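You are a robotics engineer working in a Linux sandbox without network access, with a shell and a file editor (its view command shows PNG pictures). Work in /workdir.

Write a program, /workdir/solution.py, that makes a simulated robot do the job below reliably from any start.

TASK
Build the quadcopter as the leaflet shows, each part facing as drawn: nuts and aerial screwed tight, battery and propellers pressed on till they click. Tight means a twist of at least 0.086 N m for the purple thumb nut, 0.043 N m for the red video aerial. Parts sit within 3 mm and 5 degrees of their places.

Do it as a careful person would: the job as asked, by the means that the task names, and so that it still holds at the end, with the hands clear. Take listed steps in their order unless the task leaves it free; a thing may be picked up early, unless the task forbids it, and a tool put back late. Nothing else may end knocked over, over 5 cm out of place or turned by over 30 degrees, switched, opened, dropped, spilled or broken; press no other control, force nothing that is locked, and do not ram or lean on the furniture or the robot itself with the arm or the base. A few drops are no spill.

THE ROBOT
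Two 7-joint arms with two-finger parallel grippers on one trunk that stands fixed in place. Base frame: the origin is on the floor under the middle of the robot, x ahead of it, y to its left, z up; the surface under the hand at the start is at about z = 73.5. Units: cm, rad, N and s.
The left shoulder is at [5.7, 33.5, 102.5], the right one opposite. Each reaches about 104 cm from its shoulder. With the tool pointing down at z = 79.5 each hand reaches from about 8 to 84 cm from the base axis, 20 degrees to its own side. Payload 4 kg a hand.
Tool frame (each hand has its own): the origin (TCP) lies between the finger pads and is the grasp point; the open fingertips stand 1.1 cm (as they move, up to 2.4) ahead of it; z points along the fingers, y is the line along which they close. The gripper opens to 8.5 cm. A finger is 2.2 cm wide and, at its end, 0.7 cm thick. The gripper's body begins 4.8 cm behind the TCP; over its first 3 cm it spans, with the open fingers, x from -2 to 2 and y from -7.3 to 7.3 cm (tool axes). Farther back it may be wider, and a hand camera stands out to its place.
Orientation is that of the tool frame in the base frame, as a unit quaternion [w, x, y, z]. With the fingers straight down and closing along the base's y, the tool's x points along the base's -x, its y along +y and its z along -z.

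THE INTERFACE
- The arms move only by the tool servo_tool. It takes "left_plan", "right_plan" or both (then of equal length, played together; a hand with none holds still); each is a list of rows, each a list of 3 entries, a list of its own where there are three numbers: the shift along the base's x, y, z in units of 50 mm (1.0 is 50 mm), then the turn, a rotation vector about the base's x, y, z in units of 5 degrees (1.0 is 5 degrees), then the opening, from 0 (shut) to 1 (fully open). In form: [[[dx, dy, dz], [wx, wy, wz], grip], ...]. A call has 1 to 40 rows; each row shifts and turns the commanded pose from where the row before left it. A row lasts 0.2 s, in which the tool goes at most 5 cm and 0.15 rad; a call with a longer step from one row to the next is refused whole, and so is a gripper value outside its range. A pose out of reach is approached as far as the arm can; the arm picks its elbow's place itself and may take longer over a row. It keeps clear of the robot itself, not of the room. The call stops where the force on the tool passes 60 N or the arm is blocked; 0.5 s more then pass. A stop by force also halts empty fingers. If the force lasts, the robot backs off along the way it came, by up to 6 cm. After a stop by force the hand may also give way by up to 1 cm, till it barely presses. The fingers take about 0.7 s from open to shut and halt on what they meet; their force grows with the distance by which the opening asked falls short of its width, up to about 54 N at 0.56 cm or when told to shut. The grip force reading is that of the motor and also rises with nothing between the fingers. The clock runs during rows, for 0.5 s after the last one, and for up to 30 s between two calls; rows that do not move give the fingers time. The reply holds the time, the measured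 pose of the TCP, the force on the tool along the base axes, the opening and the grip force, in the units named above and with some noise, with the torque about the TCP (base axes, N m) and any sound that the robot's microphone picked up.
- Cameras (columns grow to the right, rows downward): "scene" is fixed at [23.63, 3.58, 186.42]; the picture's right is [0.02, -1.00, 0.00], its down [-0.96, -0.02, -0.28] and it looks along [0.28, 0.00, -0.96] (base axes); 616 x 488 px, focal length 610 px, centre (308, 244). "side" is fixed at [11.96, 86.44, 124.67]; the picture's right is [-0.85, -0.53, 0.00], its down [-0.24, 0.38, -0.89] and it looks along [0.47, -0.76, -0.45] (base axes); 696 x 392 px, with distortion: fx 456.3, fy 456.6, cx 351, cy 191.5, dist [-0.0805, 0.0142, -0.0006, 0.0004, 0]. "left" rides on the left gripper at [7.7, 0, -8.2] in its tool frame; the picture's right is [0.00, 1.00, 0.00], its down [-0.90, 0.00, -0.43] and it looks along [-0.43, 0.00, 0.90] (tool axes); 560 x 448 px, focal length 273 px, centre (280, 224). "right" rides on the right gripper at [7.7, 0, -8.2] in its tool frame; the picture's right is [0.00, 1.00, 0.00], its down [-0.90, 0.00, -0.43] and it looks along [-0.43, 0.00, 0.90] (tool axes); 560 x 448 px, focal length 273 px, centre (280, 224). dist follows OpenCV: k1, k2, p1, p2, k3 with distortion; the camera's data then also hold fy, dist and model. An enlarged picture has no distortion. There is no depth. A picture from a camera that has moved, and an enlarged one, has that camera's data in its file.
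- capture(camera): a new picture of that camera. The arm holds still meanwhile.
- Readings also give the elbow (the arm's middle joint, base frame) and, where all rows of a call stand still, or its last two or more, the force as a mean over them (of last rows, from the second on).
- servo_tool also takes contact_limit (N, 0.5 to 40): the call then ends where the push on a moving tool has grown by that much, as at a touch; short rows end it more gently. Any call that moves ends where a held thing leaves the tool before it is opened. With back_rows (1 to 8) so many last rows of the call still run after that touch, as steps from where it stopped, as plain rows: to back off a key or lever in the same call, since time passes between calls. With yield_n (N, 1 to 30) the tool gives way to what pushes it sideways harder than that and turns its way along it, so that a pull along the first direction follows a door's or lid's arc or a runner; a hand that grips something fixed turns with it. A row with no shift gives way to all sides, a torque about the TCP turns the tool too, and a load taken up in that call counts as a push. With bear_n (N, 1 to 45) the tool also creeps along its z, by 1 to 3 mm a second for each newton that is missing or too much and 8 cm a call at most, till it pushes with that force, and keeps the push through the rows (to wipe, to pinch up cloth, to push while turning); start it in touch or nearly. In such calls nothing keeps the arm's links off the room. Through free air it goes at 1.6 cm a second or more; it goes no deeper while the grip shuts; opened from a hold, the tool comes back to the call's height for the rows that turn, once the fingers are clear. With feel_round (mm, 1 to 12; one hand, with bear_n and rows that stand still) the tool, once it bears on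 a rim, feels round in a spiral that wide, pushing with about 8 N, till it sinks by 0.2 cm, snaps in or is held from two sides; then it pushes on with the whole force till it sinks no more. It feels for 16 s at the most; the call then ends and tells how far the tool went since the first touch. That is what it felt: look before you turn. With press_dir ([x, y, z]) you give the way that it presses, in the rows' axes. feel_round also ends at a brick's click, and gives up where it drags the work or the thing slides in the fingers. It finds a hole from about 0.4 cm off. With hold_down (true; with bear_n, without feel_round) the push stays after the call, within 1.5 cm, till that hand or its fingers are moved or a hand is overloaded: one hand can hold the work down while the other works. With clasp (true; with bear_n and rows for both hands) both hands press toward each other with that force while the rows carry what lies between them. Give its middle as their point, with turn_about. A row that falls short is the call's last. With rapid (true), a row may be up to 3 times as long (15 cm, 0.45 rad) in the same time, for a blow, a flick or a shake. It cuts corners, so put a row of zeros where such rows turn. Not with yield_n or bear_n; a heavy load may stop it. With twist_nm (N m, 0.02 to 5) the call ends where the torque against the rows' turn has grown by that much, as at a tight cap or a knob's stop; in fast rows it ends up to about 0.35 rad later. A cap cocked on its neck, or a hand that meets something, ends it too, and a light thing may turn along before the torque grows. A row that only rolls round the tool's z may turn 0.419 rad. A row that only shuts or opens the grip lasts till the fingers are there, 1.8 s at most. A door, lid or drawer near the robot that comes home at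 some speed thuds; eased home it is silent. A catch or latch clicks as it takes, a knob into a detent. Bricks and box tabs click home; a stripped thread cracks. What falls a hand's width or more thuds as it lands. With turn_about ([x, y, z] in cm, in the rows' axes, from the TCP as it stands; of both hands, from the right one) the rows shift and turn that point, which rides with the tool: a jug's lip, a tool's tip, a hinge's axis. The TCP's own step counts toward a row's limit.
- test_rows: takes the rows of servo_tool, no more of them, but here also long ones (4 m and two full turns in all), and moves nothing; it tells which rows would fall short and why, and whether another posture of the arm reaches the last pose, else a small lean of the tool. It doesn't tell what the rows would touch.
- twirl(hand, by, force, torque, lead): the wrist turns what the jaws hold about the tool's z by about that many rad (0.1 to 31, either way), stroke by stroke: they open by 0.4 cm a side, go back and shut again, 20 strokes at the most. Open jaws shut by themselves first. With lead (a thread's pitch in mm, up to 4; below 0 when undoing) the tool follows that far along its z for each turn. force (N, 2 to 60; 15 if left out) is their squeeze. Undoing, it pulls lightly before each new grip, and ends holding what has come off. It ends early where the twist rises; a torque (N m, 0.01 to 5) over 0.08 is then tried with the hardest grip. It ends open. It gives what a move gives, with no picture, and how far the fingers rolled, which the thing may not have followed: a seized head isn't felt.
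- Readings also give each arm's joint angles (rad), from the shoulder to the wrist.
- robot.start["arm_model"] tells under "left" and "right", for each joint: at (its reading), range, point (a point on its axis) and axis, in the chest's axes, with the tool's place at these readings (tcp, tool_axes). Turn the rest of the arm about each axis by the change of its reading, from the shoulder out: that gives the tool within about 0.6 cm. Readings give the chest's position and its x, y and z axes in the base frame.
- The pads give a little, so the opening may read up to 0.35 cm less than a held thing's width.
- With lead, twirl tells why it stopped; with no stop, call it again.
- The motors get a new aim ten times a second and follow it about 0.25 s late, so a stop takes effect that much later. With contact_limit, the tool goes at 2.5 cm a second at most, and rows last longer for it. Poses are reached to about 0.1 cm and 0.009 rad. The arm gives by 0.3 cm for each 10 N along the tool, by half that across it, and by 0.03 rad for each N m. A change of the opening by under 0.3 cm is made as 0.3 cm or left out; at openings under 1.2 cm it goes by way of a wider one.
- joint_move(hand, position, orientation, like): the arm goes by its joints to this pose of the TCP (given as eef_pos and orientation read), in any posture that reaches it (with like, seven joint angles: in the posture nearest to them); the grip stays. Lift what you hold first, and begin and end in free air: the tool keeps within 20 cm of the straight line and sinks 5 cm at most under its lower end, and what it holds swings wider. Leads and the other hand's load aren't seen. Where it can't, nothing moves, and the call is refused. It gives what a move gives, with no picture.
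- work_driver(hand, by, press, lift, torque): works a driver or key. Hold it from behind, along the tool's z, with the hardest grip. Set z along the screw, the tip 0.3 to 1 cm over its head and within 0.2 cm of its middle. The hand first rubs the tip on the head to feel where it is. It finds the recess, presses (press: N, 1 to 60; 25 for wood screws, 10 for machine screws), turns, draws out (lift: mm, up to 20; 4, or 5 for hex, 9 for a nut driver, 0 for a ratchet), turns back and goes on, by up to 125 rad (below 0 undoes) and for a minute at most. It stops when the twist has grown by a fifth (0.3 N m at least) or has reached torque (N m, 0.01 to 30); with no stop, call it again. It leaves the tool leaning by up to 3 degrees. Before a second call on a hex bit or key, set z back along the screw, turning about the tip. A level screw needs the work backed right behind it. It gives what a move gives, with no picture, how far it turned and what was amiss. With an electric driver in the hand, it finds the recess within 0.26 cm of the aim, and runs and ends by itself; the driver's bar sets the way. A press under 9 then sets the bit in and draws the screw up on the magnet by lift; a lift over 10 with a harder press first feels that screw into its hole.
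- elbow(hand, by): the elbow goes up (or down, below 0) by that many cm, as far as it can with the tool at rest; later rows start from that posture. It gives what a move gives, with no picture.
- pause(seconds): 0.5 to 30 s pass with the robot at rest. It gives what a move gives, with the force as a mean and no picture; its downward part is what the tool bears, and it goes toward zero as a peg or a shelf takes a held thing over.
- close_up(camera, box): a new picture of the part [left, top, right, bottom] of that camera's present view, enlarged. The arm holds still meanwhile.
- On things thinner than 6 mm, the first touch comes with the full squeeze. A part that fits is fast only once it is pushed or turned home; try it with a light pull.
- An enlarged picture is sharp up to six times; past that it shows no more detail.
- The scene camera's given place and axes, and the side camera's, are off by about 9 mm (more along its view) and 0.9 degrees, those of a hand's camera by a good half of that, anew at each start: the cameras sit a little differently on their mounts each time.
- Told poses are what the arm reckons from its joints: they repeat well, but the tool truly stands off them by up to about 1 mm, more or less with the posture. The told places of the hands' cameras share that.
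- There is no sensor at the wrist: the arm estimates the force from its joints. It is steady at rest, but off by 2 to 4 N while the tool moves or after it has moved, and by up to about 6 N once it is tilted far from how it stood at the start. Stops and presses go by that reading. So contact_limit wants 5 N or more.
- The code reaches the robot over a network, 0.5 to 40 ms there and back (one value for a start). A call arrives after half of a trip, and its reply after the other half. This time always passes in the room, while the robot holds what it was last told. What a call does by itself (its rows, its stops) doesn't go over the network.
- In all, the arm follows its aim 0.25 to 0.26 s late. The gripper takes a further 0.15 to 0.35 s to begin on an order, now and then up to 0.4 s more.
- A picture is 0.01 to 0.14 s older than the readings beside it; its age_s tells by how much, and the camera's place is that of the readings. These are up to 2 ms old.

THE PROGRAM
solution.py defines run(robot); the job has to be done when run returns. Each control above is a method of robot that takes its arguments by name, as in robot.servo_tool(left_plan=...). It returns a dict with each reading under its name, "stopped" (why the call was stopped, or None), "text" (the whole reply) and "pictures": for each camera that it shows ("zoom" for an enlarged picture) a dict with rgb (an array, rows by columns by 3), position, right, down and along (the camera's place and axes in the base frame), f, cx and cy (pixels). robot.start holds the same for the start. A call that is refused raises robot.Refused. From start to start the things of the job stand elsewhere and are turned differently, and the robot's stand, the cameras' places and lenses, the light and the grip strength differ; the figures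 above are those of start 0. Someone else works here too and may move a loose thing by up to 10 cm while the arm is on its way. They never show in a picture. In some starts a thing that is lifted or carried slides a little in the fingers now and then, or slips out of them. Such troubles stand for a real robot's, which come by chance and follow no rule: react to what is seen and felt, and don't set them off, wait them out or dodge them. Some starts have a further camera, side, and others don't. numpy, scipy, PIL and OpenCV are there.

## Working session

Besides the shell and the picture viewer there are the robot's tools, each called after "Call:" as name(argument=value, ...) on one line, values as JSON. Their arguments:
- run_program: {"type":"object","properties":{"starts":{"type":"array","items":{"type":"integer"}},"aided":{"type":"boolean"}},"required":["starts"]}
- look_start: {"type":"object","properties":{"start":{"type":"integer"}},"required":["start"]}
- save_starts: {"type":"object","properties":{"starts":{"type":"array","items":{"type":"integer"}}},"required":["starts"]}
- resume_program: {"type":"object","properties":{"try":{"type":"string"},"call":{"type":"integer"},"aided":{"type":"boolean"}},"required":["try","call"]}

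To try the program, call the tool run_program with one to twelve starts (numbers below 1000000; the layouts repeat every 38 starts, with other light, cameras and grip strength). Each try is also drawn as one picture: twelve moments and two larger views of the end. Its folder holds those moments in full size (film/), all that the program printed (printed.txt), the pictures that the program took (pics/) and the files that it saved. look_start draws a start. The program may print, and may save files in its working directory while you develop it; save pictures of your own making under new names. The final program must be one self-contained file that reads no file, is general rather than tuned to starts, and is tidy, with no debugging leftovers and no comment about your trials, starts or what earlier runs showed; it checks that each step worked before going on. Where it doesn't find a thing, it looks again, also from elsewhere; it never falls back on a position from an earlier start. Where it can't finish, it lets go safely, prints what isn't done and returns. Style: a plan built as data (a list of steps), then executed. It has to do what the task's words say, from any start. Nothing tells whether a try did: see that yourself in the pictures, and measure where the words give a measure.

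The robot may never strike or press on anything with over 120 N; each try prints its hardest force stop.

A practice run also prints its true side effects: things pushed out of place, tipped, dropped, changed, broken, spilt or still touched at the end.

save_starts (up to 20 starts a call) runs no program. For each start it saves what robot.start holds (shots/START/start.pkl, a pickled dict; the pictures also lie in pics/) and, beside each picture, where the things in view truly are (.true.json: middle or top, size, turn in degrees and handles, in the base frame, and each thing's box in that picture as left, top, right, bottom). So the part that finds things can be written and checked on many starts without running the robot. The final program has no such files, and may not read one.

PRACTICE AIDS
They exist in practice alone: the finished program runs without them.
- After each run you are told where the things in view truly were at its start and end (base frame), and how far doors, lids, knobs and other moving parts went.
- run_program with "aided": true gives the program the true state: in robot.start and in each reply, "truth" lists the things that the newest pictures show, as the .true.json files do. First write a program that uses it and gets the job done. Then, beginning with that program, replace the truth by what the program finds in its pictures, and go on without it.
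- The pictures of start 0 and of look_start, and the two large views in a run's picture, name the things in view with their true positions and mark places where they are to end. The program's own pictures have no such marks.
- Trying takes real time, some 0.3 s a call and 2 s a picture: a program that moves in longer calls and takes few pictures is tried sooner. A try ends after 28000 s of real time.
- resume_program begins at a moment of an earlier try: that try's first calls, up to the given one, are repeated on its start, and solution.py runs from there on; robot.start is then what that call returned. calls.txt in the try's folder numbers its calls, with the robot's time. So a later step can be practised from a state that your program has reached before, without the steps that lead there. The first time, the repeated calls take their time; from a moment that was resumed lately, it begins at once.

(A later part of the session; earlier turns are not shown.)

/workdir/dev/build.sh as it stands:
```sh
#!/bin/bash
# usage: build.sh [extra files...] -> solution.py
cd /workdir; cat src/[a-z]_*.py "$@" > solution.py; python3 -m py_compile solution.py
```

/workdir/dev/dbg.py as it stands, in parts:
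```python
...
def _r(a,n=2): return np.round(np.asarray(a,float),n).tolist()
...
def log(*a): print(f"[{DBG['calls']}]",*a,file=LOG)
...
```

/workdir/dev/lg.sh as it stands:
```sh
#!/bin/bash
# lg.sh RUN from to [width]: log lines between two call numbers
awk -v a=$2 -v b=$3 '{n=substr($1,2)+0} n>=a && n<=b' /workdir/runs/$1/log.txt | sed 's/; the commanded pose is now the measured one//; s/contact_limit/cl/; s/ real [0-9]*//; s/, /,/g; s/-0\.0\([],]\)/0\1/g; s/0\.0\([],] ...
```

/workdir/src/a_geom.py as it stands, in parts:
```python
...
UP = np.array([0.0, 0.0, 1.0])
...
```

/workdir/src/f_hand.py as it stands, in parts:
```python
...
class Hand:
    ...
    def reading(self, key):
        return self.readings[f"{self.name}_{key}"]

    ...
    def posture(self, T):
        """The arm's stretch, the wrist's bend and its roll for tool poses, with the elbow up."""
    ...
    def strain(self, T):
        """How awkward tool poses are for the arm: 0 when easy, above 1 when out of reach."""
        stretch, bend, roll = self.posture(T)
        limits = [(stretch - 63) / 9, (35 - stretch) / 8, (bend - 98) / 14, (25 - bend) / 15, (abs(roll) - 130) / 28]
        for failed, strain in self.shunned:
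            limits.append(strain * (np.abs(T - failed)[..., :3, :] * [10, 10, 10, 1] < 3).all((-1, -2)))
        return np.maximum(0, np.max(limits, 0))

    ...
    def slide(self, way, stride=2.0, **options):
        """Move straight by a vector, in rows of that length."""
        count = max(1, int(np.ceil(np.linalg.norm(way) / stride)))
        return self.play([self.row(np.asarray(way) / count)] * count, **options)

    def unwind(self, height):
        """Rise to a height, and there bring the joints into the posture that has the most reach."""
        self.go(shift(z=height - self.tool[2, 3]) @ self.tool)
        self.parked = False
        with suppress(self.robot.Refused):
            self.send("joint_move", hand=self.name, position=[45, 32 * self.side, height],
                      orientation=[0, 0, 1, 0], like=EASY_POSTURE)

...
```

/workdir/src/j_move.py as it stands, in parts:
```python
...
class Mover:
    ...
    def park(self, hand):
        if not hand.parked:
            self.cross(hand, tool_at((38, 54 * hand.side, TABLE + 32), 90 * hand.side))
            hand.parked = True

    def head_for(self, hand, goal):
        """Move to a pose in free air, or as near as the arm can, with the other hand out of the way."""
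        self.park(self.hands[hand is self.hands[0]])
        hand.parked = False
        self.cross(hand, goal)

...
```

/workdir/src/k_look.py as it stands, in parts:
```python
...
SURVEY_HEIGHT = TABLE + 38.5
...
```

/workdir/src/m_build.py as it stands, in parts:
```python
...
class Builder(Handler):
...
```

```bash
cd /workdir && cat src/k_look.py src/l_handle.py
```

```text
# ----------------------------------------------------------------------------
# Looking, with the hands' cameras.
# ----------------------------------------------------------------------------

SURVEY_HEIGHT = TABLE + 38.5
CALIBRATION_VIEWS = [(-130, 0, 19), (-90, 22, 22), (-45, 0, 19), (45, 0, 19), (90, -10, 27), (130, 0, 19)]
OUTWARD, INWARD = [(55, 5, 90), (55, 30, 90)], [(55, 56, -90), (55, 30, -90)]
ASLANT = [(29, 40, 0), (31, 12, 0), (58, 7, 30), (64, 30, 45), (60, 42, 180), (56, 12, 165)]
FREE, HELD, SLID = (1, 1, 1, 4, 4, 8), (0.1, 0.1, 0.03, 1, 1, 1), (0.3, 0.05, 0.5, 1, 8, 8)
PINCHED, ASKEW = (1.5, 1.5, 0.03, 0.3, 0.3, 20), (0.5, 0.5, 0.1, 0.5, 0.5, 20)
LOOSELY_SEATED, THREADED = (0.1, 0.1, 0.4, 3, 3, 5), (0.04, 0.04, 0.4, 0.7, 0.7, 1)
SLIDES = [UPRIGHT, shift(z=0.6), *(turn(axis, angle) for axis in "yz" for angle in (7, -7))]
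TURNS = np.array([0, 3, -3, 6, -6, 9, -9, 12, -12, 16, -16, -20, -25])
SURE = 0.48


class Observer(Mover):
    def sweep(self, hand, stations):
        views = []
        hand.opening = FULL_OPENING
        for x, y, yaw in stations:
            self.head_for(hand, tool_at((x, y * hand.side, SURVEY_HEIGHT), yaw * hand.side))
            views += [hand.shoot((middle, 0.45), 0.5) for middle in (0.25, 0.75)]
        return views

    def survey(self):
        """Look the table over from both sides, calibrating the cameras in between."""
        for hand in self.hands:
            hand.unwind(SURVEY_HEIGHT)
        outward = {hand: self.sweep(hand, OUTWARD) for hand in self.hands}
        views = sum(outward.values(), [])
        self.take_stock(views)
        for hand in self.hands[::-1]:
            self.calibrate(hand)
            for view in outward[hand]:
                view.camera = view.told @ hand.correction
            views += self.sweep(hand, INWARD)
        self.take_stock(views)
        self.find_missing(views)

    def take_stock(self, views):
        bench = self.bench
        bench.table = Chart(views).tabletop()
        bench.floor = floor_around(bench.table), UPRIGHT
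        bench.identify(views, [bench.leaflet])
        bench.identify(views, bench.parts[1:])

    def review(self):
        """Look the table over again, since something is not as it was thought to be."""
        views = []
        for hand in self.hands:
            self.park(self.hands[hand is self.hands[0]])
            hand.unwind(SURVEY_HEIGHT)
            views += self.sweep(hand, INWARD + OUTWARD)
        self.bench.remodel()
        self.bench.confirm(views)
        self.seek(views)
        self.find_missing(views)

    def find_missing(self, views):
        """Look from further sides for what the views did not show, and lastly on the drone."""
        for hand in self.hands:
            if self.bench.missing():
                views = views + self.sweep(hand, ASLANT)
                self.seek(views)
        for part in self.bench.missing():
            if part.kind.grips and self.bench.base.pose is not None:
                part.pose = shift(z=ROOF + 1) @ self.bench.base.pose
                self.examine(part, 11 - part.shape.radius)

    def seek(self, views):
        """Seek what is missing, first as it usually lies and then any way up, and examine what turns up."""
        bench = self.bench
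        missing = bench.missing()
        if missing:
            bench.identify(views, missing)
        for part in (part for part in missing if part.kind.grips):
            if part.pose is not None:
                self.examine(part)
            if part.pose is None:
                for part.pose in rummage(views, bench.looks_of(part), bench.scene(UP, np.inf), bench.table)[:2]:
                    if self.examine(part):
                        break

    def examine(self, part, margin=2):
        """Look at a part's place from all round to see just how it lies; whether it is there."""
        bench, kind = self.bench, self.bench.looks_of(part)
        middle, views = part.middle, []
        hand = min(self.hands, key=lambda hand: abs(np.linalg.norm((middle - hand.shoulder)[:2]) - 50))
        hand.opening = FULL_OPENING
        for roll in (-140, -70, 0, 70, 140):
            facing = hand.bearing(tool_at(middle, 0)) + 180 + roll
            for lean, distance in ((10, 23), (0, 26), (25, 30), (-15, 26), (30, 42), (0, 40)):
                T = hand.aimed_at(middle, facing, lean, distance)
                if hand.strain(T) < 0.9 and bench.room(form_of_hand(FULL_OPENING), T) > 2.5:
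                    self.head_for(hand, T)
                    views.append(hand.shoot_at([middle], kind.shape.radius + margin))
                    break
        scene = bench.scene(middle, kind.shape.radius + margin + 10, bench.pieces_of(part))
        guesses = [*rummage(views, kind, scene, bench.table), part.pose] if views else []
        part.pose = pin_down(views, kind, guesses, [*scene, bench.floor]) if guesses else None
        if kind is NUT and part.pose is not None:
            part.pose = right_way_up(views, part.pose)
        return part.pose is not None

    def calibrate(self, hand):
        """Look at one part from all round, and correct the camera's mount till the views agree."""
        def tour(part):
            facing = hand.bearing(tool_at(part.middle, 0)) + 180
            return np.array([hand.aimed_at(part.middle, facing + roll, lean, distance)
                             for roll, lean, distance in CALIBRATION_VIEWS])

        def drawback(part):
            room = min(self.bench.room(form_of_hand(FULL_OPENING), T) for T in tour(part))
            return hand.strain(tour(part)).max() + (room < 3) + 0.3 * (part.shape.radius < 4) + 0.2 * (part.kind in PROPELLERS)

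        targets = [part for part in self.bench.known() if part.kind.grips and part.kind.period]
        for part in sorted(targets, key=drawback)[:4]:
            sightings = []
            for T in tour(part):
                self.head_for(hand, T)
                view = hand.shoot_at(part.cloud, 1.5)
                around_it = self.surroundings(hand, view, part)
                found = fit([view], part.shape, part.pose, around_it, (2, 2, 0.3, 0.3, 0.3, 10), 2.0)
                found = fit([view], part.shape, found.pose, around_it, FREE, 0.4)
                if found.score > 0.5:
                    sightings.append((view, found.pose))
            if len(sightings) >= 5 and hand.calibrate(sightings, part.shape) < 0.07:
                return
        raise Trouble(f"the {hand.name} camera could not be calibrated")

    def surroundings(self, hand, view, *but):
        """What else may show near some parts: the hand itself, its load and their neighbours."""
        scene = self.bench.scene(but[0].middle, but[0].shape.radius + 3, [*but, hand.load, self.bench.leaflet])
        scene += [(view.fingers, view.tool), self.bench.floor]
        if hand.load and hand.load not in but:
            scene.append((hand.load.shape, view.tool @ hand.load_pose))
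        return scene

    def spot(self, hand, part):
        """Measure a part that should lie about where it was last seen."""
        view = hand.shoot_at(part.cloud, 1.2)
        around_it = self.surroundings(hand, view, part)
        guesses = [part.pose @ turn("z", spin) for spin in ((0, 90, 180, 270) if part.kind is CONTROLLER else (0,))]
        height_shows = tilt_of(part.pose) > 5 and unit(view.eye - part.middle)[2] < 0.41
        fits = [fit([view], part.shape, guess, around_it, ASKEW if height_shows else ON_TABLE, 0.8) for guess in guesses]
        merits = [found.score * likeness(view, part.shape, found.pose, around_it) for found in fits]
        if max(merits) < 0.4:
            part.pose = None
            raise Trouble(f"the {part.kind.name} is not where it was")
        part.pose = fits[np.argmax(merits)].pose

    def measure_grasp(self, hand, part, grip):
        """Measure a part that the fingers have just shut on, which may have turned it; its pose in the hand.

        If other things hide it, it is taken to be where it was just seen.
        """
        view = hand.shoot_at(part.cloud, 0.8)
        point = apply(part.pose, grip.point)
        guesses = [about(point, turn("z", angle)) @ part.pose for angle in 2 * TURNS[:9]]
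        found = best_fit(view, part.shape, guesses, self.surroundings(hand, view, part), PINCHED, 0.4)
        if found.seen < 40:
            return inverse(view.tool) @ part.pose
        return inverse(view.tool) @ found.pose if found.score > SURE else None

    def measure_load(self, hand, view):
        """Measure how the load sits in the fingers. It may have turned a little, but not slid."""
        part = hand.load
        part.pose = view.tool @ hand.load_pose
        point = apply(hand.load_pose, hand.grip.point)
        around_it = self.surroundings(hand, view, part)
        found = fit([view], part.shape, part.pose, around_it, HELD, 0.3, view.tool)
        if found.score < 0.7 or apart(part.shape, part.pose, found.pose) > 0.12:
            guesses = [view.tool @ about(point, slide) @ hand.load_pose for slide in SLIDES]
            slid = best_fit(view, part.shape, guesses, around_it, SLID, 0.6, view.tool, max(0.75, found.score))
            found = slid if slid.score > found.score + 0.1 * (found.score > SURE) else found
        load_pose = inverse(view.tool) @ found.pose
        if found.score < SURE or np.linalg.norm(apply(load_pose, hand.grip.point) - point) > 0.2:
            raise Trouble(f"the {part.kind.name} has slid in the fingers")
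        part.pose, hand.load_pose = found.pose, load_pose

    def measure_drone(self, hand, view, span):
        bench = self.bench
        point = hand.tool[:3, 3]
        guesses = [about(point, turn("z", angle)) @ bench.base.pose for angle in TURNS]
        around_it = self.surroundings(hand, view, *bench.built.values())
        found = best_fit(view, bench.drone.shape, guesses, around_it, ON_TABLE, span)
        if found.score < SURE:
            raise Trouble("the drone is not where it was")
        bench.base.pose = found.pose

    def measure_host(self, hand, view, host, span):
        """Measure the drone, and then the part of it that is to take another, as that has some play."""
        self.measure_drone(hand, view, span)
        if host is not self.bench.base:
            around_it = self.surroundings(hand, view, host)
            host.pose = fit([view], host.shape, host.pose, around_it, (0.1, 0.1, 0.01, 0.03, 0.03, 1), 0.2).pose


# ----------------------------------------------------------------------------
# Handling: taking parts up and setting them down.
# ----------------------------------------------------------------------------

MOST_MOVES = 12


class Handler(Observer):
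    site = None

    def approach(self, transfer):
        transfer.hand.opening = min(FULL_OPENING, transfer.grip.width + 2.5)
        self.travel(transfer.hand, transfer.part.pose @ transfer.hold @ STAND_OFF)

    def close_in(self, transfer):
        """Bring the fingers round a part and shut them; whether they then stand as wide as its grip."""
        hand, tool = transfer.hand, transfer.part.pose @ transfer.hold
        hand.opening = transfer.opening
        hand.go(tool @ shift(z=-3.5), tool @ shift(z=-2.5))
        if not hand.go(tool, contact_limit=8):
            return False
        hand.set_opening(0)
        return abs(hand.width + 0.1 - transfer.grip.width) < 0.35

    def grasp(self, transfer):
        part, hand, grip = transfer.part, transfer.hand, transfer.grip
        tool = part.pose @ transfer.hold
        load_pose = self.measure_grasp(hand, part, grip) if self.close_in(transfer) else None
        if load_pose is None:
            hand.shunned.append((tool, max(0.9, 2 * hand.strain(tool))))
            hand.set_opening(max(transfer.opening, hand.width))
            hand.go(tool @ shift(z=-5))
            if part.base is None:
                part.pose = None
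            raise Trouble(f"the fingers did not get hold of the {part.kind.name}")
        part.pose = hand.tool @ load_pose
        hand.load, hand.grip, hand.load_pose, hand.origin = part, grip, load_pose, part.pose

    def take(self, transfer):
        """Take up a part as planned; False if it lies so differently that it has to be planned anew."""
        part, hand, planned = transfer.part, transfer.hand, transfer.part.pose
        self.approach(transfer)
        self.spot(hand, part)
        if not part.kind.period:
            part.pose = part.pose @ turn("z", yaw_of(inverse(part.pose) @ planned))
        if apart(part.shape, planned, part.pose) > 0.8:
            return False
        self.grasp(transfer)
        way = way_out(self.bench, hand)
        hand.go(*([shift(*way) @ hand.tool] if way[:2].any() else []), shift(*way + 1.2 * UP) @ hand.tool)
        self.check_load(hand)
        return True

    def lower(self, hand, goal, force=8):
        """Lower the load toward a pose till it touches; how high above that pose it is then."""
        hand.go(shift(z=hand.tool[2, 3] - (goal @ inverse(hand.load_pose))[2, 3]) @ goal @ inverse(hand.load_pose))
        hand.slide(-(self.height_over(hand, goal) + 1.0) * UP, 0.2, contact_limit=force)
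        self.check_load(hand)
        return self.height_over(hand, goal)

    def touch_down(self, hand, goal):
        """Lower the load onto the table, once more if it stops early, as the force reading may mislead."""
        height = self.lower(hand, goal, 6)
        return self.lower(hand, goal, 6) if height > 0.3 else height

    def height_over(self, hand, goal):
        return (hand.tool @ hand.load_pose)[2, 3] - goal[2, 3]

    def release(self, hand, play=0.7):
        if hand.load:
            hand.load.pose, hand.load = hand.tool @ hand.load_pose, None
            hand.set_opening(hand.grip.width + play)
        hand.go(hand.tool @ STAND_OFF)

    def set_down(self, hand, goal):
        part = hand.load
        self.travel(hand, shift(z=1.8) @ goal @ inverse(hand.load_pose))
        if self.touch_down(hand, goal) > 1.3:
            raise Trouble(f"the {part.kind.name} met something where it was to be set down")
        self.release(hand)
        part.pose = goal
        if tilt_of(goal) < 5:
            return self.spot(hand, part)
        hand.slide(-6 * hand.tool[:3, 2])
        if not self.examine(part):
            raise Trouble(f"the {part.kind.name} is not where it was set down")

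    def let_go(self, hand):
        """Put back what the hand holds, and raise the hand."""
        if hand.load and hand.load.base is None:
            hand.slide(1.5 * UP)
            self.check_load(hand)
            part, goal = hand.load, best_berth(self.bench, hand, self.site)
            self.head_for(hand, shift(z=2.5) @ goal @ inverse(hand.load_pose))
            self.touch_down(hand, goal)
            self.release(hand, 1.4)
            part.pose = goal
        if hand.load:
            self.release(hand)
        for _ in range(3):
            if hand.tool[2, 3] < TABLE + 17:
                hand.slide((TABLE + 18 - hand.tool[2, 3]) * UP)

    def carry(self, part, choose):
        """Move a part as the choice has it, choosing anew if it is found elsewhere."""
        entangled = self.bench.room(part.shape, part.pose, [part]) < 0.3
        for _ in range(4):
            transfer = choose()
            if transfer is None:
                raise Trouble(f"there is no way to take the {part.kind.name}")
            if self.take(transfer):
                self.set_down(transfer.hand, transfer.goal)
                if entangled:
                    self.review()
                return
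        raise Trouble(f"the {part.kind.name} keeps moving")

    def rake(self, part):
        """Draw a part over the table with the fingertips, to where it may be taken."""
        for measured in (False, True):
            choice = best_rake(self.bench, self.hands, part)
            if choice is None:
                raise Trouble(f"there is no way to take the {part.kind.name}")
            hand, tool, way = choice
            hand.opening = RAKE_OPENING
            self.travel(hand, shift(z=4) @ tool)
            if not measured:
                self.spot(hand, part)
        if hand.go(tool, contact_limit=6):
            hand.slide(way, 0.5, contact_limit=10)
        hand.slide(8 * UP)
        self.review()

    def drag_drone(self):
        """Drag the drone a little way over the table, clear of other parts and better within reach."""
        choice = best_drag(self.bench, self.hands)
        if choice is None:
            raise Trouble("there is no way to drag the drone")
        transfer, way = choice
        hand, base = transfer.hand, self.bench.base
        self.approach(transfer)
        self.measure_drone(hand, hand.shoot_at(base.cloud), 1.0)
        if self.close_in(transfer):
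            start = hand.tool
            hand.slide(way, 0.5, contact_limit=15)
            base.pose = hand.tool @ inverse(start) @ base.pose
        hand.set_opening(max(transfer.opening, hand.width))
        self.release(hand)
        self.review()

    def relay(self, part):
        step = next(step for step in PLAN if step.kind is part.kind and step.name not in self.bench.built)
        seats = [flat(*self.site, TABLE) @ place_in_drone(step) @ turn("z", spin) for spin in part.kind.spins]
        self.carry(part, lambda: best_relay(self.bench, self.hands, part, self.site, seats))

    def move_aside(self, part):
        """Set a part down in a better place. If it can't be taken, move a neighbour, or rake it, or pinch it somehow."""
        bench = self.bench
        for mover in [part, *bench.neighbours(part.shape, part.pose, 4.0, [part])]:
            if can_be_taken(bench, self.hands, mover, mover.pose):
                return self.relay(mover)
        if best_rake(bench, self.hands, part):
            return self.rake(part)
        part.pinches = seek_pinches(bench, self.hands, part)
        if can_be_taken(bench, self.hands, part, part.pose):
            return self.relay(part)
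        if part not in bench.neighbours(bench.drone.shape, bench.base.pose, 3.0):
            raise Trouble(f"there is no way to take the {part.kind.name}")
        self.drag_drone()

    def prepare_site(self):
        """Choose where to build, clear that place and bring the bottom plate there."""
        bench = self.bench
        if bench.base.pose is None:
            raise Trouble(f"the {BASE} was not found")
        self.site = best_site(bench, self.hands)
        goal = flat(*self.site, TABLE)
        moved = apart(BOTTOM.shape, goal, bench.base.pose) > 0.5
        for _ in range(MOST_MOVES):
            hampering = [part for part in bench.loose()
                         if in_the_way(self.site, part, part.pose) and (moved or part.kind not in EARLY)]
            if moved and not hampering and not can_be_taken(bench, self.hands, bench.base, bench.base.pose):
                hampering = bench.neighbours(BOTTOM.shape, bench.base.pose, 4.0)
            if not hampering:
                break
            self.move_aside(hampering[0])
        if moved:
            self.carry(bench.base, lambda: best_transfer(bench, self.hands, bench.base, bench.base.pose, [goal], False))
```

```bash
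cd /workdir && cat dev/st.py; cat dev/x2.py; cat dev/x3.py; dev/lg.sh 049_start135 600 660 200 | grep -v 'fit#' | sed 's/hardest press.*//' | cut -c1-170
```

```text
exec(open('/workdir/dev/lib.py').read())
class R: pass
def builder(path):
    st=pickle.load(open(path,'rb')); r=R(); r.start={**pickle.load(open('/workdir/shots/0/start.pkl','rb')),**st['start']}
    b=Builder(r)
    b.site=st['site']; b.bench.table=st['table']; b.bench.floor=floor_around(st['table']),UPRIGHT
    for p,(T,on) in zip(b.bench.parts,st['parts']): p.placed=T; p.base=b.bench.base if on else None
    b.bench.built={k:b.bench.parts[i] for k,i in st['built'].items()}
    b.bench.remodel()
    for h,d in zip(b.hands,st['hands']): h.__dict__.update(d)
    return b
def run(robot):
    s=int(os.getcwd().split('start')[-1]); n=X2[s]
    b=resumed(robot,f'/workdir/runs/044_start{s}/state_{n}.pkl')
    if s==125: b.recover()
    for step in [s for s in PLAN if s.name not in b.bench.built][:X2N]:
        print(step.name,persist(partial(b.mount,step),b.recover))
    b.stand_clear()
QUIET=False
X2={128:707,125:341}; X2N=2
[600] l 10  t1665 p[54.93,30.15,112.06] e[-0.1,0.22,0.03] w8.52 F[-1.4,0.3,0.6] 
[603] l 11  t1668 p[37.96,53.94,105.53] e[-0.14,0.16,0.06] w8.52 F[0.9,0.5,-0.3] 
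[604] r 2  t1668 p[37.91,-54.0,112.09] e[0.37,-0.11,-26.1] w4.28 F[0.3,-1.5,-2.1] 
[605] r joint_move {'hand': 'right','position': [45,-32,112.0],'orientation': [0,0,1,0],'like': [-0.2,0.5,-0.8,1.3,0.3,1.4,2.5]} t1674 p[44.91,-32.06,112.0] e[0,0,0] w4.2
[606] r 38  t1683 p[55.01,-55.83,112.11] e[0.01,0.17,0.11] w8.52 F[2.4,-2.0,-0.1] 
[609] r 10  t1685 p[54.94,-29.95,111.94] e[-0.05,0.22,0.05] w8.52 F[0.5,-3.0,-1.7] 
[612] r 27  t1691 p[54.91,-4.98,111.91] e[-0.13,0.24,-0.04] w8.52 F[1.4,-2.0,-0.5] 
[615] r 10  t1694 p[55.0,-30.06,111.99] e[-0.13,0.18,-0.05] w8.52 F[0,-1.7,-1.1] 
[617] WORLD leaflet[87.8,-9.8,1.8] bottom plate[51.7,-7.1,-43.0] yellow propeller[41.9,-28.4,56.8] yellow propeller[62.8,-52.6,22.4] blue propeller[44.8,-57.9,16.7] blue 
[617] STATE review 
[617] > mount aerial
[617] > move_aside aerial[39.9,2.0,74.2]
[617] > take aerial[39.9,2.0,74.2] right lean36/53 open3.3 cost1.76
[618] r 31  t1704 p[38.77,-3.96,80.13] e[-0.24,0.13,-0.14] w4.32 F[0.9,-0.5,-0.6] 
[620] r 2  t1705 p[39.32,-2.97,78.63] e[-0.19,0.26,-0.1] w3.31 F[0.2,-0.7,0] 
[621] r 2 {'cl': 8} t1707 p[39.56,-1.78,76.57] e[-0.22,0.16,-0.08] w3.31 F[-0.7,-0.4,-0.6] 
[622] r 1  t1708 p[39.55,-1.79,76.57] e[-0.23,0.15,-0.08] w1.76 F[-0.8,-0.5,-0.7] 
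[624] r 1  t1709 p[39.55,-1.84,78.08] e[-0.23,0.14,-0.09] w1.76 F[0.4,0.5,-1.3] 
[624] < take 1.0
[624] > set_down right 
[625] r 19  t1714 p[38.34,7.53,82.53] e[-0.26,0.09,-0.13] w1.76 F[0.9,0.2,-0.5] 
[625] > lower right  
[626] r 1  t1714 p[38.45,7.58,82.54] e[-0.17,0.08,-0.12] w1.76 F[0.7,-0.7,0.6] 
[627] r 14 {'cl': 6} t1718 p[38.38,7.63,80.82] e[0,0,0] w1.76 F[0.9,0.2,0.5] 
[627] < lower 0.059
[628] r 1  t1719 p[38.37,7.63,80.82] e[-0.01,0,0] w2.52 F[0.8,0.4,0.4] 
[629] r 2  t1720 p[35.77,10.2,83.55] e[-0.05,0.01,0.06] w2.52 F[0.3,-1.4,-0.8] 
[630] > take aerial[39.9,6.2,77.1] right lean0/0 open3.3 cost0.00
[631] r 10  t1723 p[40,6.09,85.62] e[0.01,-0.07,0.03] w4.32 F[1.2,-1.8,-1.4] 
[633] r 2  t1724 p[39.88,6.21,83.62] e[-0.06,-0.01,0.01] w3.31 F[1.9,-1.7,0.5] 
[634] r 3 {'cl': 8} t1725 p[39.95,6.14,81.05] e[-0.05,-0.02,-0.08] w3.31 F[1.9,-2.3,-1.5] 
[635] r 1  t1727 p[39.96,6.13,81.19] e[-0.04,-0.03,0.06] w1.76 F[2.1,-2.3,-0.9] 
[637] r 1  t1728 p[40.06,6.1,82.61] e[0.06,-0.06,0.01] w1.76 F[1.9,-1.0,-1.7] 
[637] < take 1.0
[638] r 7  t1730 p[46.88,-2.64,87.26] e[0,-0.07,0.02] w1.76 F[1.1,-1.7,-0.6] 
[638] > line_up
[640] r 1  t1731 p[46.74,-2.47,86.61] e[-0.02,-0.02,0.03] w1.76 F[0.7,-2.6,-0.9] 
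[641] > settle 
[641] > lower right 
[642] r 1  t1732 p[46.77,-2.49,86.62] e[-0.03,-0.06,0.02] w1.76 F[0.7,-2.6,-1.0] 
[643] r 11 {'cl': 8} t1734 p[46.78,-2.47,85.77] e[0,0,0] w1.76 F[1.2,-2.0,0.1] 
[643] < lower 0.216
[643] < settle 0.216
[643] > screw
[644] r twirl {'hand': 'right','by': 13,'force': 15,'torque': 0.05,'lead': 0.7} t1783 p[46.81,-2.22,85.71] e[0,0,0] w2.59 F[1.2,-2.8,-1.3] 
[645] r 1  t1783 p[46.81,-2.22,85.72] e[0,0,0.01] w2.59 F[1.4,-2.7,-1.1] 
[645] > measure
[646] < seated aerial [0.01,-0.02,0.07] tilt 0.3 yaw -0.1
[647] r 1  t1784 p[46.8,-2.23,85.59] e[0,0.07,-0.02] w2.59 F[0.9,-1.6,-1.1] 
[648] r twirl {'hand': 'right','by': 13,'force': 15,'torque': 0.05,'lead': 0.7} t1823 p[46.84,-2.23,85.55] e[0,0,0] w2.59 F[1.8,-2.3,0] 
[649] r 1  t1823 p[46.84,-2.23,85.55] e[0,0,0] w2.59 F[1.8,-2.4,0.2] 
[649] > measure
[650] < seated aerial [-0.02,0,0] tilt 0.2 yaw -0.0
[651] r 13  t1827 p[46.85,-2.24,85.57] e[0.02,0.02,0.03] w2.59 F[1.9,-1.9,0.1] 
[651] > tighten
[652] r 1  t1828 p[46.82,-2.24,85.56] e[-0.01,0.02,0.02] w1.76 F[1.3,-2.1,0.3] 
[653] r 5 {'bear_n': 7} t1829 p[46.82,-2.23,85.56] e[0,0,0] w1.76 F[0.9,-3.3,5.9] T-0.06 
[654] r 1 {'bear_n': 7} t1830 p[46.83,-2.23,85.56] e[0,0,0] w1.76 F[0.3,-3.6,7.6] T-0.07 
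[655] r 1 {'bear_n': 7} t1831 p[46.83,-2.22,85.56] e[0,0,0] w1.76 F[0.5,-3.6,7.7] T-0.05 
[656] r 1 {'bear_n': 7} t1832 p[46.83,-2.22,85.56] e[0,0,0] w1.76 F[0.7,-3.3,6.0] T-0.08 
[657] r 1 {'bear_n': 7} t1832 p[46.83,-2.22,85.56] e[0,0,0] w1.76 F[0.5,-3.5,7.9] T-0.07 
[658] r 1 {'bear_n': 7} t1833 p[46.83,-2.22,85.56] e[0,0,0] w1.76 F[-0.7,-3.3,5.3] T0.13 
[659] r 1 {'bear_n': 7} t1834 p[46.84,-2.21,85.56] e[0,0,0] w1.76 F[-1.3,-4.0,7.1] T-0.02 
[660] r 1 {'bear_n': 7} t1834 p[46.84,-2.21,85.56] e[0,0,0] w1.76 F[-0.7,-4.2,7.2] T0.05 
```

View /workdir/runs/049_start135/film.png

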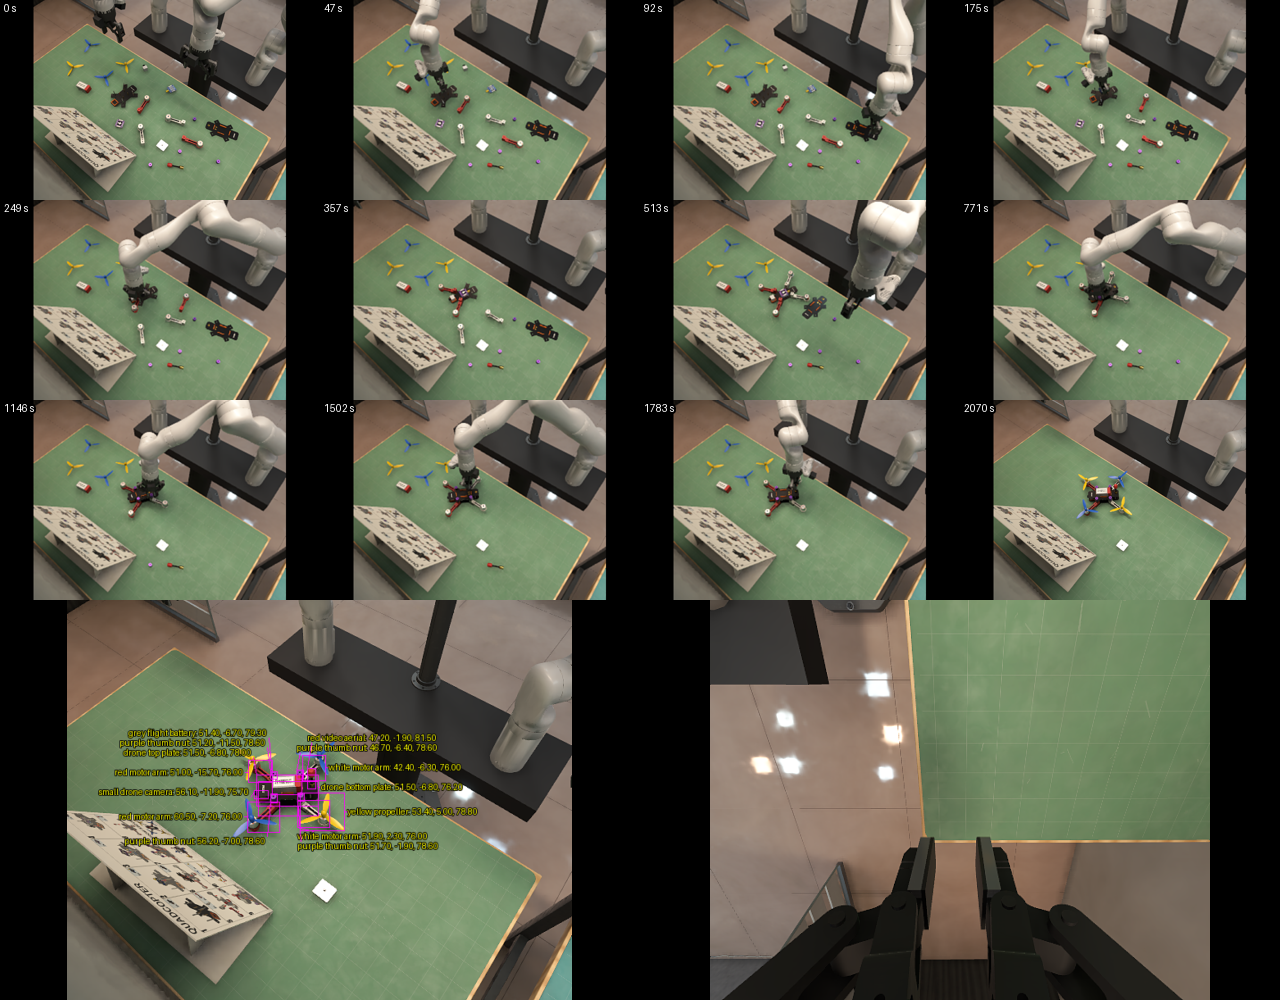

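```bash
cd /workdir && ls runs/049_start135/v | sed 's/\..*//' | sort -n | uniq | awk '$1>660' | tr '\n' ' '; dev/lg.sh 049_start135 660 680 200 | grep -v 'fit#' | sed 's/hardest press.*//' | cut -c1-130;  dev/lg.sh 049_start135 715 730 200 | grep -v 'fit#' | sed 's/hardest press.*//' | cut -c1-130
python3 - <<'E'
import pickle,numpy as np
s=pickle.load(open('/workdir/shots/0/start.pkl','rb'))
m=s['arm_model']
for n in ('left','right'):
    print(n,{k:np.round(v,3).tolist() for k,v in m[n].items()})
E
```

```text
669 671 675 678 680 687 695 696 698 699 701 702 704 705 710 711 713 714 716 717 719 720 722 726 730 732 735 742 744 748 751 753 755 757 760 766 768 772 775 777 779 782 789 791 795 798 800 803 809 [660] r 1 {'bear_n': 7} t1834 p[46.84,-2.21,85.56] e[0,0,0] w1.76 F[-0.7,-4.2,7.2] T0.05 
[661] r 1 {'bear_n': 7} t1835 p[46.85,-2.2,85.56] e[0,0,0] w1.76 F[-1.4,-3.2,6.4] T0.08 
[662] r 1 {'bear_n': 7} t1836 p[46.84,-2.19,85.54] e[0,0,0] w1.76 F[-0.9,-2.4,7.5] T0.24 
[663] r 1 {'bear_n': 7} t1837 p[46.84,-2.19,85.53] e[0,0,0] w1.73 F[-0.9,-1.6,6.7] T0.19 
[664] r 1 {'bear_n': 7} t1837 p[46.85,-2.2,85.53] e[0,0,0] w1.73 F[-0.2,-1.5,6.6] T0.25 
[665] r 1 {'bear_n': 7} t1838 p[46.9,-2.14,85.53] e[0,0,0] w1.73 F[0.6,0.3,5.9] T0.14 
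[666] r 5 {'bear_n': 1} t1840 p[46.92,-2.16,85.53] e[0,0,0] w1.73 F[1.9,2.2,0.3] T0.01 
[667] r 1  t1841 p[46.87,-2.29,85.37] e[-0.05,-0.13,-0.16] w2.52 F[2.1,-1.2,-1.6] 
[667] < tighten 0.294
[668] r 2  t1842 p[46.86,-2.24,89.86] e[-0.06,-0.08,-0.17] w2.52 F[1.4,-1.5,-2.2] 
[668] > measure
[669] < seated aerial [-0.07,0.05,0.04] tilt 0.9 yaw 0.0
[669] STATE mount aerial
[669] > mount battery
[669] > take battery[66.8,-36.3,75.0] right lean0/0 open5.0 cost0.15
[670] r 14  t1846 p[66.74,-36.3,81.63] e[-0.11,-0.07,-0.17] w6.0 F[0.4,-1.9,0.1] 
[672] r 2  t1847 p[67.01,-36.48,79.54] e[-0.09,-0.07,-0.25] w4.99 F[1.2,-2.0,-1.3] 
[673] r 3 {'cl': 8} t1848 p[66.93,-36.52,77.19] e[-0.16,-0.12,-0.18] w4.99 F[1.4,-0.8,0.1] 
[674] r 1  t1850 p[66.98,-36.47,77.19] e[-0.11,-0.07,-0.18] w3.48 F[1.4,-0.7,-0.9] 
[676] r 1  t1851 p[66.97,-36.51,78.68] e[-0.12,-0.13,-0.23] w3.48 F[0.4,-1.4,-2.5] 
[676] < take 1.0
[677] r 15  t1855 p[51.2,-6.86,83.31] e[-0.11,-0.08,-0.22] w3.48 F[1.1,-1.9,-1.7] 
[677] > line_up
[679] r 1  t1856 p[51.23,-6.83,82.79] e[-0.11,-0.1,-0.16] w3.48 F[0.2,-1.5,-2.2] 
[680] > settle 
[680] > lower right 
[715] r 27  t1932 p[55.04,-4.98,112.04] e[0.18,0.2,0.04] w8.52 F[1.3,-2.5,-0.5] 
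[718] r 10  t1934 p[54.96,-29.98,112.0] e[0.14,0.22,0.04] w8.52 F[2.3,-1.5,-1.8] 
[720] WORLD leaflet[87.8,-9.8,1.8] bottom plate[51.3,-6.8,-47.5] yellow propeller[41.9,-28.6,56.8] yellow propeller[62.6,-52.2,22.
[720] STATE review 
[720] > mount front left propeller
[720] > take blue propeller[55.7,-31.4,74.6] right lean0/0 open2.9 cost0.13
[721] r 33  t1945 p[55.05,-32.73,81.17] e[0.28,0.22,0.01] w3.89 F[1.1,-1.7,-0.5] 
[723] r 2  t1946 p[54.92,-32.56,79.25] e[0.26,0.25,0.06] w2.88 F[1.2,-0.7,-1.6] 
[724] r 3 {'cl': 8} t1948 p[54.92,-32.61,76.65] e[0.24,0.23,0.01] w2.88 F[1.4,-1.9,-0.6] 
[725] r 1  t1949 p[54.93,-32.61,76.67] e[0.25,0.23,0.03] w1.36 F[2.1,-1.6,0.5] 
[727] r 1  t1950 p[54.93,-32.56,78.16] e[0.2,0.26,0.02] w1.36 F[1.8,-2.5,-2.2] 
[727] < take 1.0
[728] r 40  t1960 p[63.53,-8.01,83.1] e[0.21,0.13,-0.04] w1.36 F[1.2,-2.4,-0.1] 
[729] r 2  t1961 p[63.77,-7.33,82.58] e[0.23,0.18,-0.03] w1.36 F[0.3,-1.9,0.4] 
[729] > line_upTraceback (most recent call last):
  File "<stdin>", line 5, in <module>
    return _wrapfunc(a, 'round', decimals=decimals, out=out)
    return _wrapit(obj, method, *args, **kwds)
    result = getattr(arr, method)(*args, **kwds)
numpy._core._exceptions._UFuncOutputCastingError: Cannot cast ufunc 'multiply' output from dtype('float64') to dtype('bool') with casting rule 'same_kind'
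```

```bash
cd /workdir && python3 - <<'E'
import pickle,numpy as np
s=pickle.load(open('/workdir/shots/0/start.pkl','rb'))
m=s['arm_model']
print(m['right'])
E
cat > dev/x4.py <<'E'
def run(robot):
    b=Builder(robot); L,Rh=b.hands
    T=lambda n: pickle.load(open(f'/workdir/runs/049_start135/v/{n}.pkl','rb'))['tool']
    def show(h,tag=''):
        log('J',tag,_r(np.degrees(h.reading('joint angles')),0),'elbow',_r(h.reading('elbow'),0),'model',_r(h.posture(h.tool),0),'strain',_r(h.strain(h.tool)))
    play=Hand.play
    def chunked(self,rows,**o):
        for i in range(0,len(rows),4):
            r=play(self,rows[i:i+4],**o); show(self)
            if r['stopped']: break
        return r
    for h in b.hands: h.unwind(SURVEY_HEIGHT)
    b.park(L); b.park(Rh)
    for n in (574,576,578,580,582):
        b.head_for(Rh,T(n)); show(Rh,n)
    Hand.play=chunked
    try: b.head_for(Rh,T(619))
    except Trouble as t: log('TROUBLE',t)
    Hand.play=play
    Rh.slide(10*UP); Rh.unwind(SURVEY_HEIGHT)
    for n in (619,623,632,639,646,650,669,671,678,687):
        b.head_for(Rh,T(n)); show(Rh,n)
    Hand.play=chunked
    try: b.head_for(Rh,T(722))
    except Trouble as t: log('TROUBLE',t)
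E
dev/build.sh dev/dbg.py dev/x4.py
```

```text
{'at': [-0.10315, 0.34348, -0.75904, 1.52193, 0.24086, 1.36956, 2.46266], 'range': [[-3.05433, 3.05433], [-2.19911, 2.19911], [-3.05433, 3.05433], [0.03491, 2.53073], [-3.05433, 3.05433], [-2.04204, 2.04204], [-3.05433, 3.05433]], 'point': [[6.0, -33.0, -12.84], [5.94, -33.53, 0.0], [12.93, -34.9, 19.81], [19.61, -35.13, 39.77], [35.21, -21.87, 35.79], [43.31, -15.38, 33.69], [43.35, -15.37, 16.95]], 'axis': [[0.0, 0.0, 1.0], [0.103, 0.9947, 0.0], [-0.3349, 0.0347, -0.9416], [-0.5698, 0.7884, 0.2317], [-0.7659, -0.6117, 0.198], [-0.6244, 0.7811, -0.0022], [-0.0029, 0.0005, 1.0]], 'slides': [False, False, False, False, False, False, False], 'tcp': [43.39, -15.38, 2.74], 'tool_axes': [[-1.0, 0.0046, -0.0029], [0.0047, 1.0, -0.0005], [0.0029, -0.0005, -1.0]]}
```

Call:
run_program(starts=[135])

```text
start 135: the program ran to its end; ended at 105 s after 40 calls; force stops 0; side effects: none; picture: runs/050_start135/film.png
truly, at the start (base frame, cm): drone bottom plate middle [57.2, -15.8, 76.2], turned 84.0 degrees; blue motor driver board middle [39.1, 1.2, 74.1], turned -111.0 degrees; purple flight controller middle [70.3, -6.4, 74.1], turned -158.0 degrees; small drone camera middle [36.7, -19.0, 74.8], turned -27.0 degrees; drone top plate middle [42.4, 34.8, 74.1], turned -166.0 degrees; red motor arm middle [55.4, -3.5, 76.0], turned -170.0 degrees; red motor arm middle [56.4, 27.1, 76.0], turned 106.0 degrees; white motor arm middle [52.6, 14.3, 76.0], turned -71.0 degrees; white motor arm middle [68.2, 6.3, 76.0], turned -132.0 degrees; purple thumb nut middle [76.4, 18.4, 74.4], turned -171.0 degrees; purple thumb nut middle [45.8, 21.3, 74.4], turned -168.0 degrees; purple thumb nut middle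 [63.4, 25.1, 74.4], turned -30.0 degrees; purple thumb nut middle [56.6, 41.1, 74.4], turned -151.0 degrees; red video aerial middle [69.9, 27.4, 74.3], turned -160.0 degrees; grey flight battery middle [67.1, -36.4, 75.0], turned 11.0 degrees; yellow propeller middle [41.8, -31.2, 74.6], turned -68.0 degrees
truly, at the end (base frame, cm): drone bottom plate middle [57.2, -15.8, 76.2], turned 84.0 degrees; blue motor driver board middle [39.1, 1.2, 74.1], turned -111.0 degrees; purple flight controller middle [70.3, -6.4, 74.1], turned -158.0 degrees; small drone camera middle [36.7, -19.0, 74.8], turned -27.0 degrees; drone top plate middle [42.4, 34.8, 74.1], turned -166.0 degrees; red motor arm middle [55.4, -3.5, 76.0], turned -170.0 degrees; red motor arm middle [56.4, 27.1, 76.0], turned 106.0 degrees; white motor arm middle [52.6, 14.3, 76.0], turned -71.0 degrees; white motor arm middle [68.2, 6.3, 76.0], turned -132.0 degrees; purple thumb nut middle [76.4, 18.4, 74.4], turned -171.0 degrees; purple thumb nut middle [45.8, 21.3, 74.4], turned -168.0 degrees; purple thumb nut middle [63.4, 25.1, 74.4], turned -30.0 degrees; purple thumb nut middle [56.6, 41.1, 74.4], turned -151.0 degrees; red video aerial middle [69.9, 27.4, 74.3], turned -160.0 degrees; grey flight battery middle [67.1, -36.4, 75.0], turned 11.0 degrees; yellow propeller middle [41.8, -31.2, 74.6], turned -68.0 degrees
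```

```bash
cd /workdir && sed 's/, /,/g; s/\.0\([],]\)/\1/g' runs/050_start135/log.txt | awk '/ J /||/reach/||/TROUBLE/' | cut -c1-220
```

```text
[7] J 574 [31,29,-8,107,-6,38,-128] elbow [24,-23,139] model [45,39,-123] strain 0.0
[8] J 576 [21,43,-26,83,10,62,-70] elbow [33,-23,133] model [56,62,-55] strain 0.0
[9] J 578 [29,52,-38,69,28,78,-20] elbow [35,-18,129] model [61,74,-1] strain 0.0
[10] J 580 [29,50,-51,84,46,74,27] elbow [34,-18,130] model [55,61,55] strain 0.0
[11] J 582 [13,49,-69,106,62,66,80] elbow [37,-27,131] model [45,39,123] strain 0.0
[12] J  [12,46,-65,109,62,59,61] elbow [35,-28,132] model [43,35,105] strain 0.0
[13] J  [10,43,-61,112,61,50,36] elbow [34,-29,134] model [42,30,84] strain 0.0
[14] J  [9,40,-57,115,59,41,12] elbow [33,-29,135] model [40,24,64] strain 0.04
[15] J  [10,37,-50,118,56,32,-11] elbow [31,-29,136] model [39,20,47] strain 0.34
[16] J  [12,34,-41,121,52,21,-31] elbow [29,-29,137] model [37,15,40] strain 0.67
[17] J  [13,33,-35,123,47,13,-50] elbow [28,-29,138] model [36,13,37] strain 0.8
[18] J  [12,33,-31,125,35,6,-63] elbow [28,-29,138] model [35,14,37] strain 0.75
[19] J  [9,35,-30,128,23,-1,-74] elbow [30,-30,137] model [34,17,38] strain 0.54
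[20] J  [3,38,-34,129,11,-3,-84] elbow [32,-32,136] model [33,21,23] strain 0.28
[21] J  [-4,43,-40,131,1,-8,-95] elbow [34,-36,133] model [32,26,8] strain 0.39
[22] J  [-10,47,-45,131,-7,-10,-103] elbow [36,-39,131] model [32,30,-7] strain 0.43
[27] J 619 [-20,60,-65,131,-63,-24,-43] elbow [40,-47,124] model [31,30,-6] strain 0.46
[28] J 623 [-16,68,-63,129,-56,-29,-45] elbow [43,-45,119] model [33,31,1] strain 0.26
[29] J 632 [16,58,-67,86,-125,-73,47] elbow [40,-24,126] model [54,54,-93] strain 0.0
[30] J 639 [3,57,-69,87,-126,-75,59] elbow [41,-32,126] model [54,56,-80] strain 0.0
[31] r 23  t86 p[46.75,-2.34,85.97] e[0.03,-0.22,0.18] w8.52 F[0.5,-1.5,-1.5] right hand out of reach,approached as far as the arm can: row 19 (row 19: joint 7 at its end (1 is at the shoulder); short by 0.0 cm and 0.052
[31] J 646 [5,89,-113,87,-90,-114,175] elbow [48,-31,104] model [54,55,50] strain 0.0
[32] r 18  t87 p[46.7,-2.41,85.97] e[-0.12,-0.37,0.59] w8.52 F[0.1,-0.5,-0.3] right hand out of reach,approached as far as the arm can: row 2 (row 2: joint 6,7 at its end (1 is at the shoulder); short by 0.1 cm and 0.122
[32] J 650 [6,91,-117,87,-87,-118,175] elbow [48,-30,102] model [54,55,50] strain 0.0
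[33] J 669 [1,65,-87,84,-114,-89,12] elbow [44,-33,121] model [55,60,-121] strain 0.0
[34] J 671 [-30,78,-84,65,-104,-90,66] elbow [41,-54,112] model [62,62,-77] strain 0.0
[35] J 678 [-6,75,-88,86,-106,-89,52] elbow [46,-38,114] model [54,51,-77] strain 0.0
[36] J 687 [-6,72,-89,85,-108,-90,53] elbow [46,-38,116] model [55,55,-77] strain 0.0
[37] J  [-14,71,-87,90,-109,-87,36] elbow [44,-44,116] model [52,51,-92] strain 0.0
[38] J  [-26,71,-85,94,-109,-83,14] elbow [41,-51,117] model [50,47,-112] strain 0.0
[39] J  [-36,70,-81,94,-110,-80,-4] elbow [37,-57,117] model [50,45,-131] strain 0.02
[40] J  [-38,70,-80,94,-110,-79,-8] elbow [36,-58,117] model [50,45,-135] strain 0.19
```

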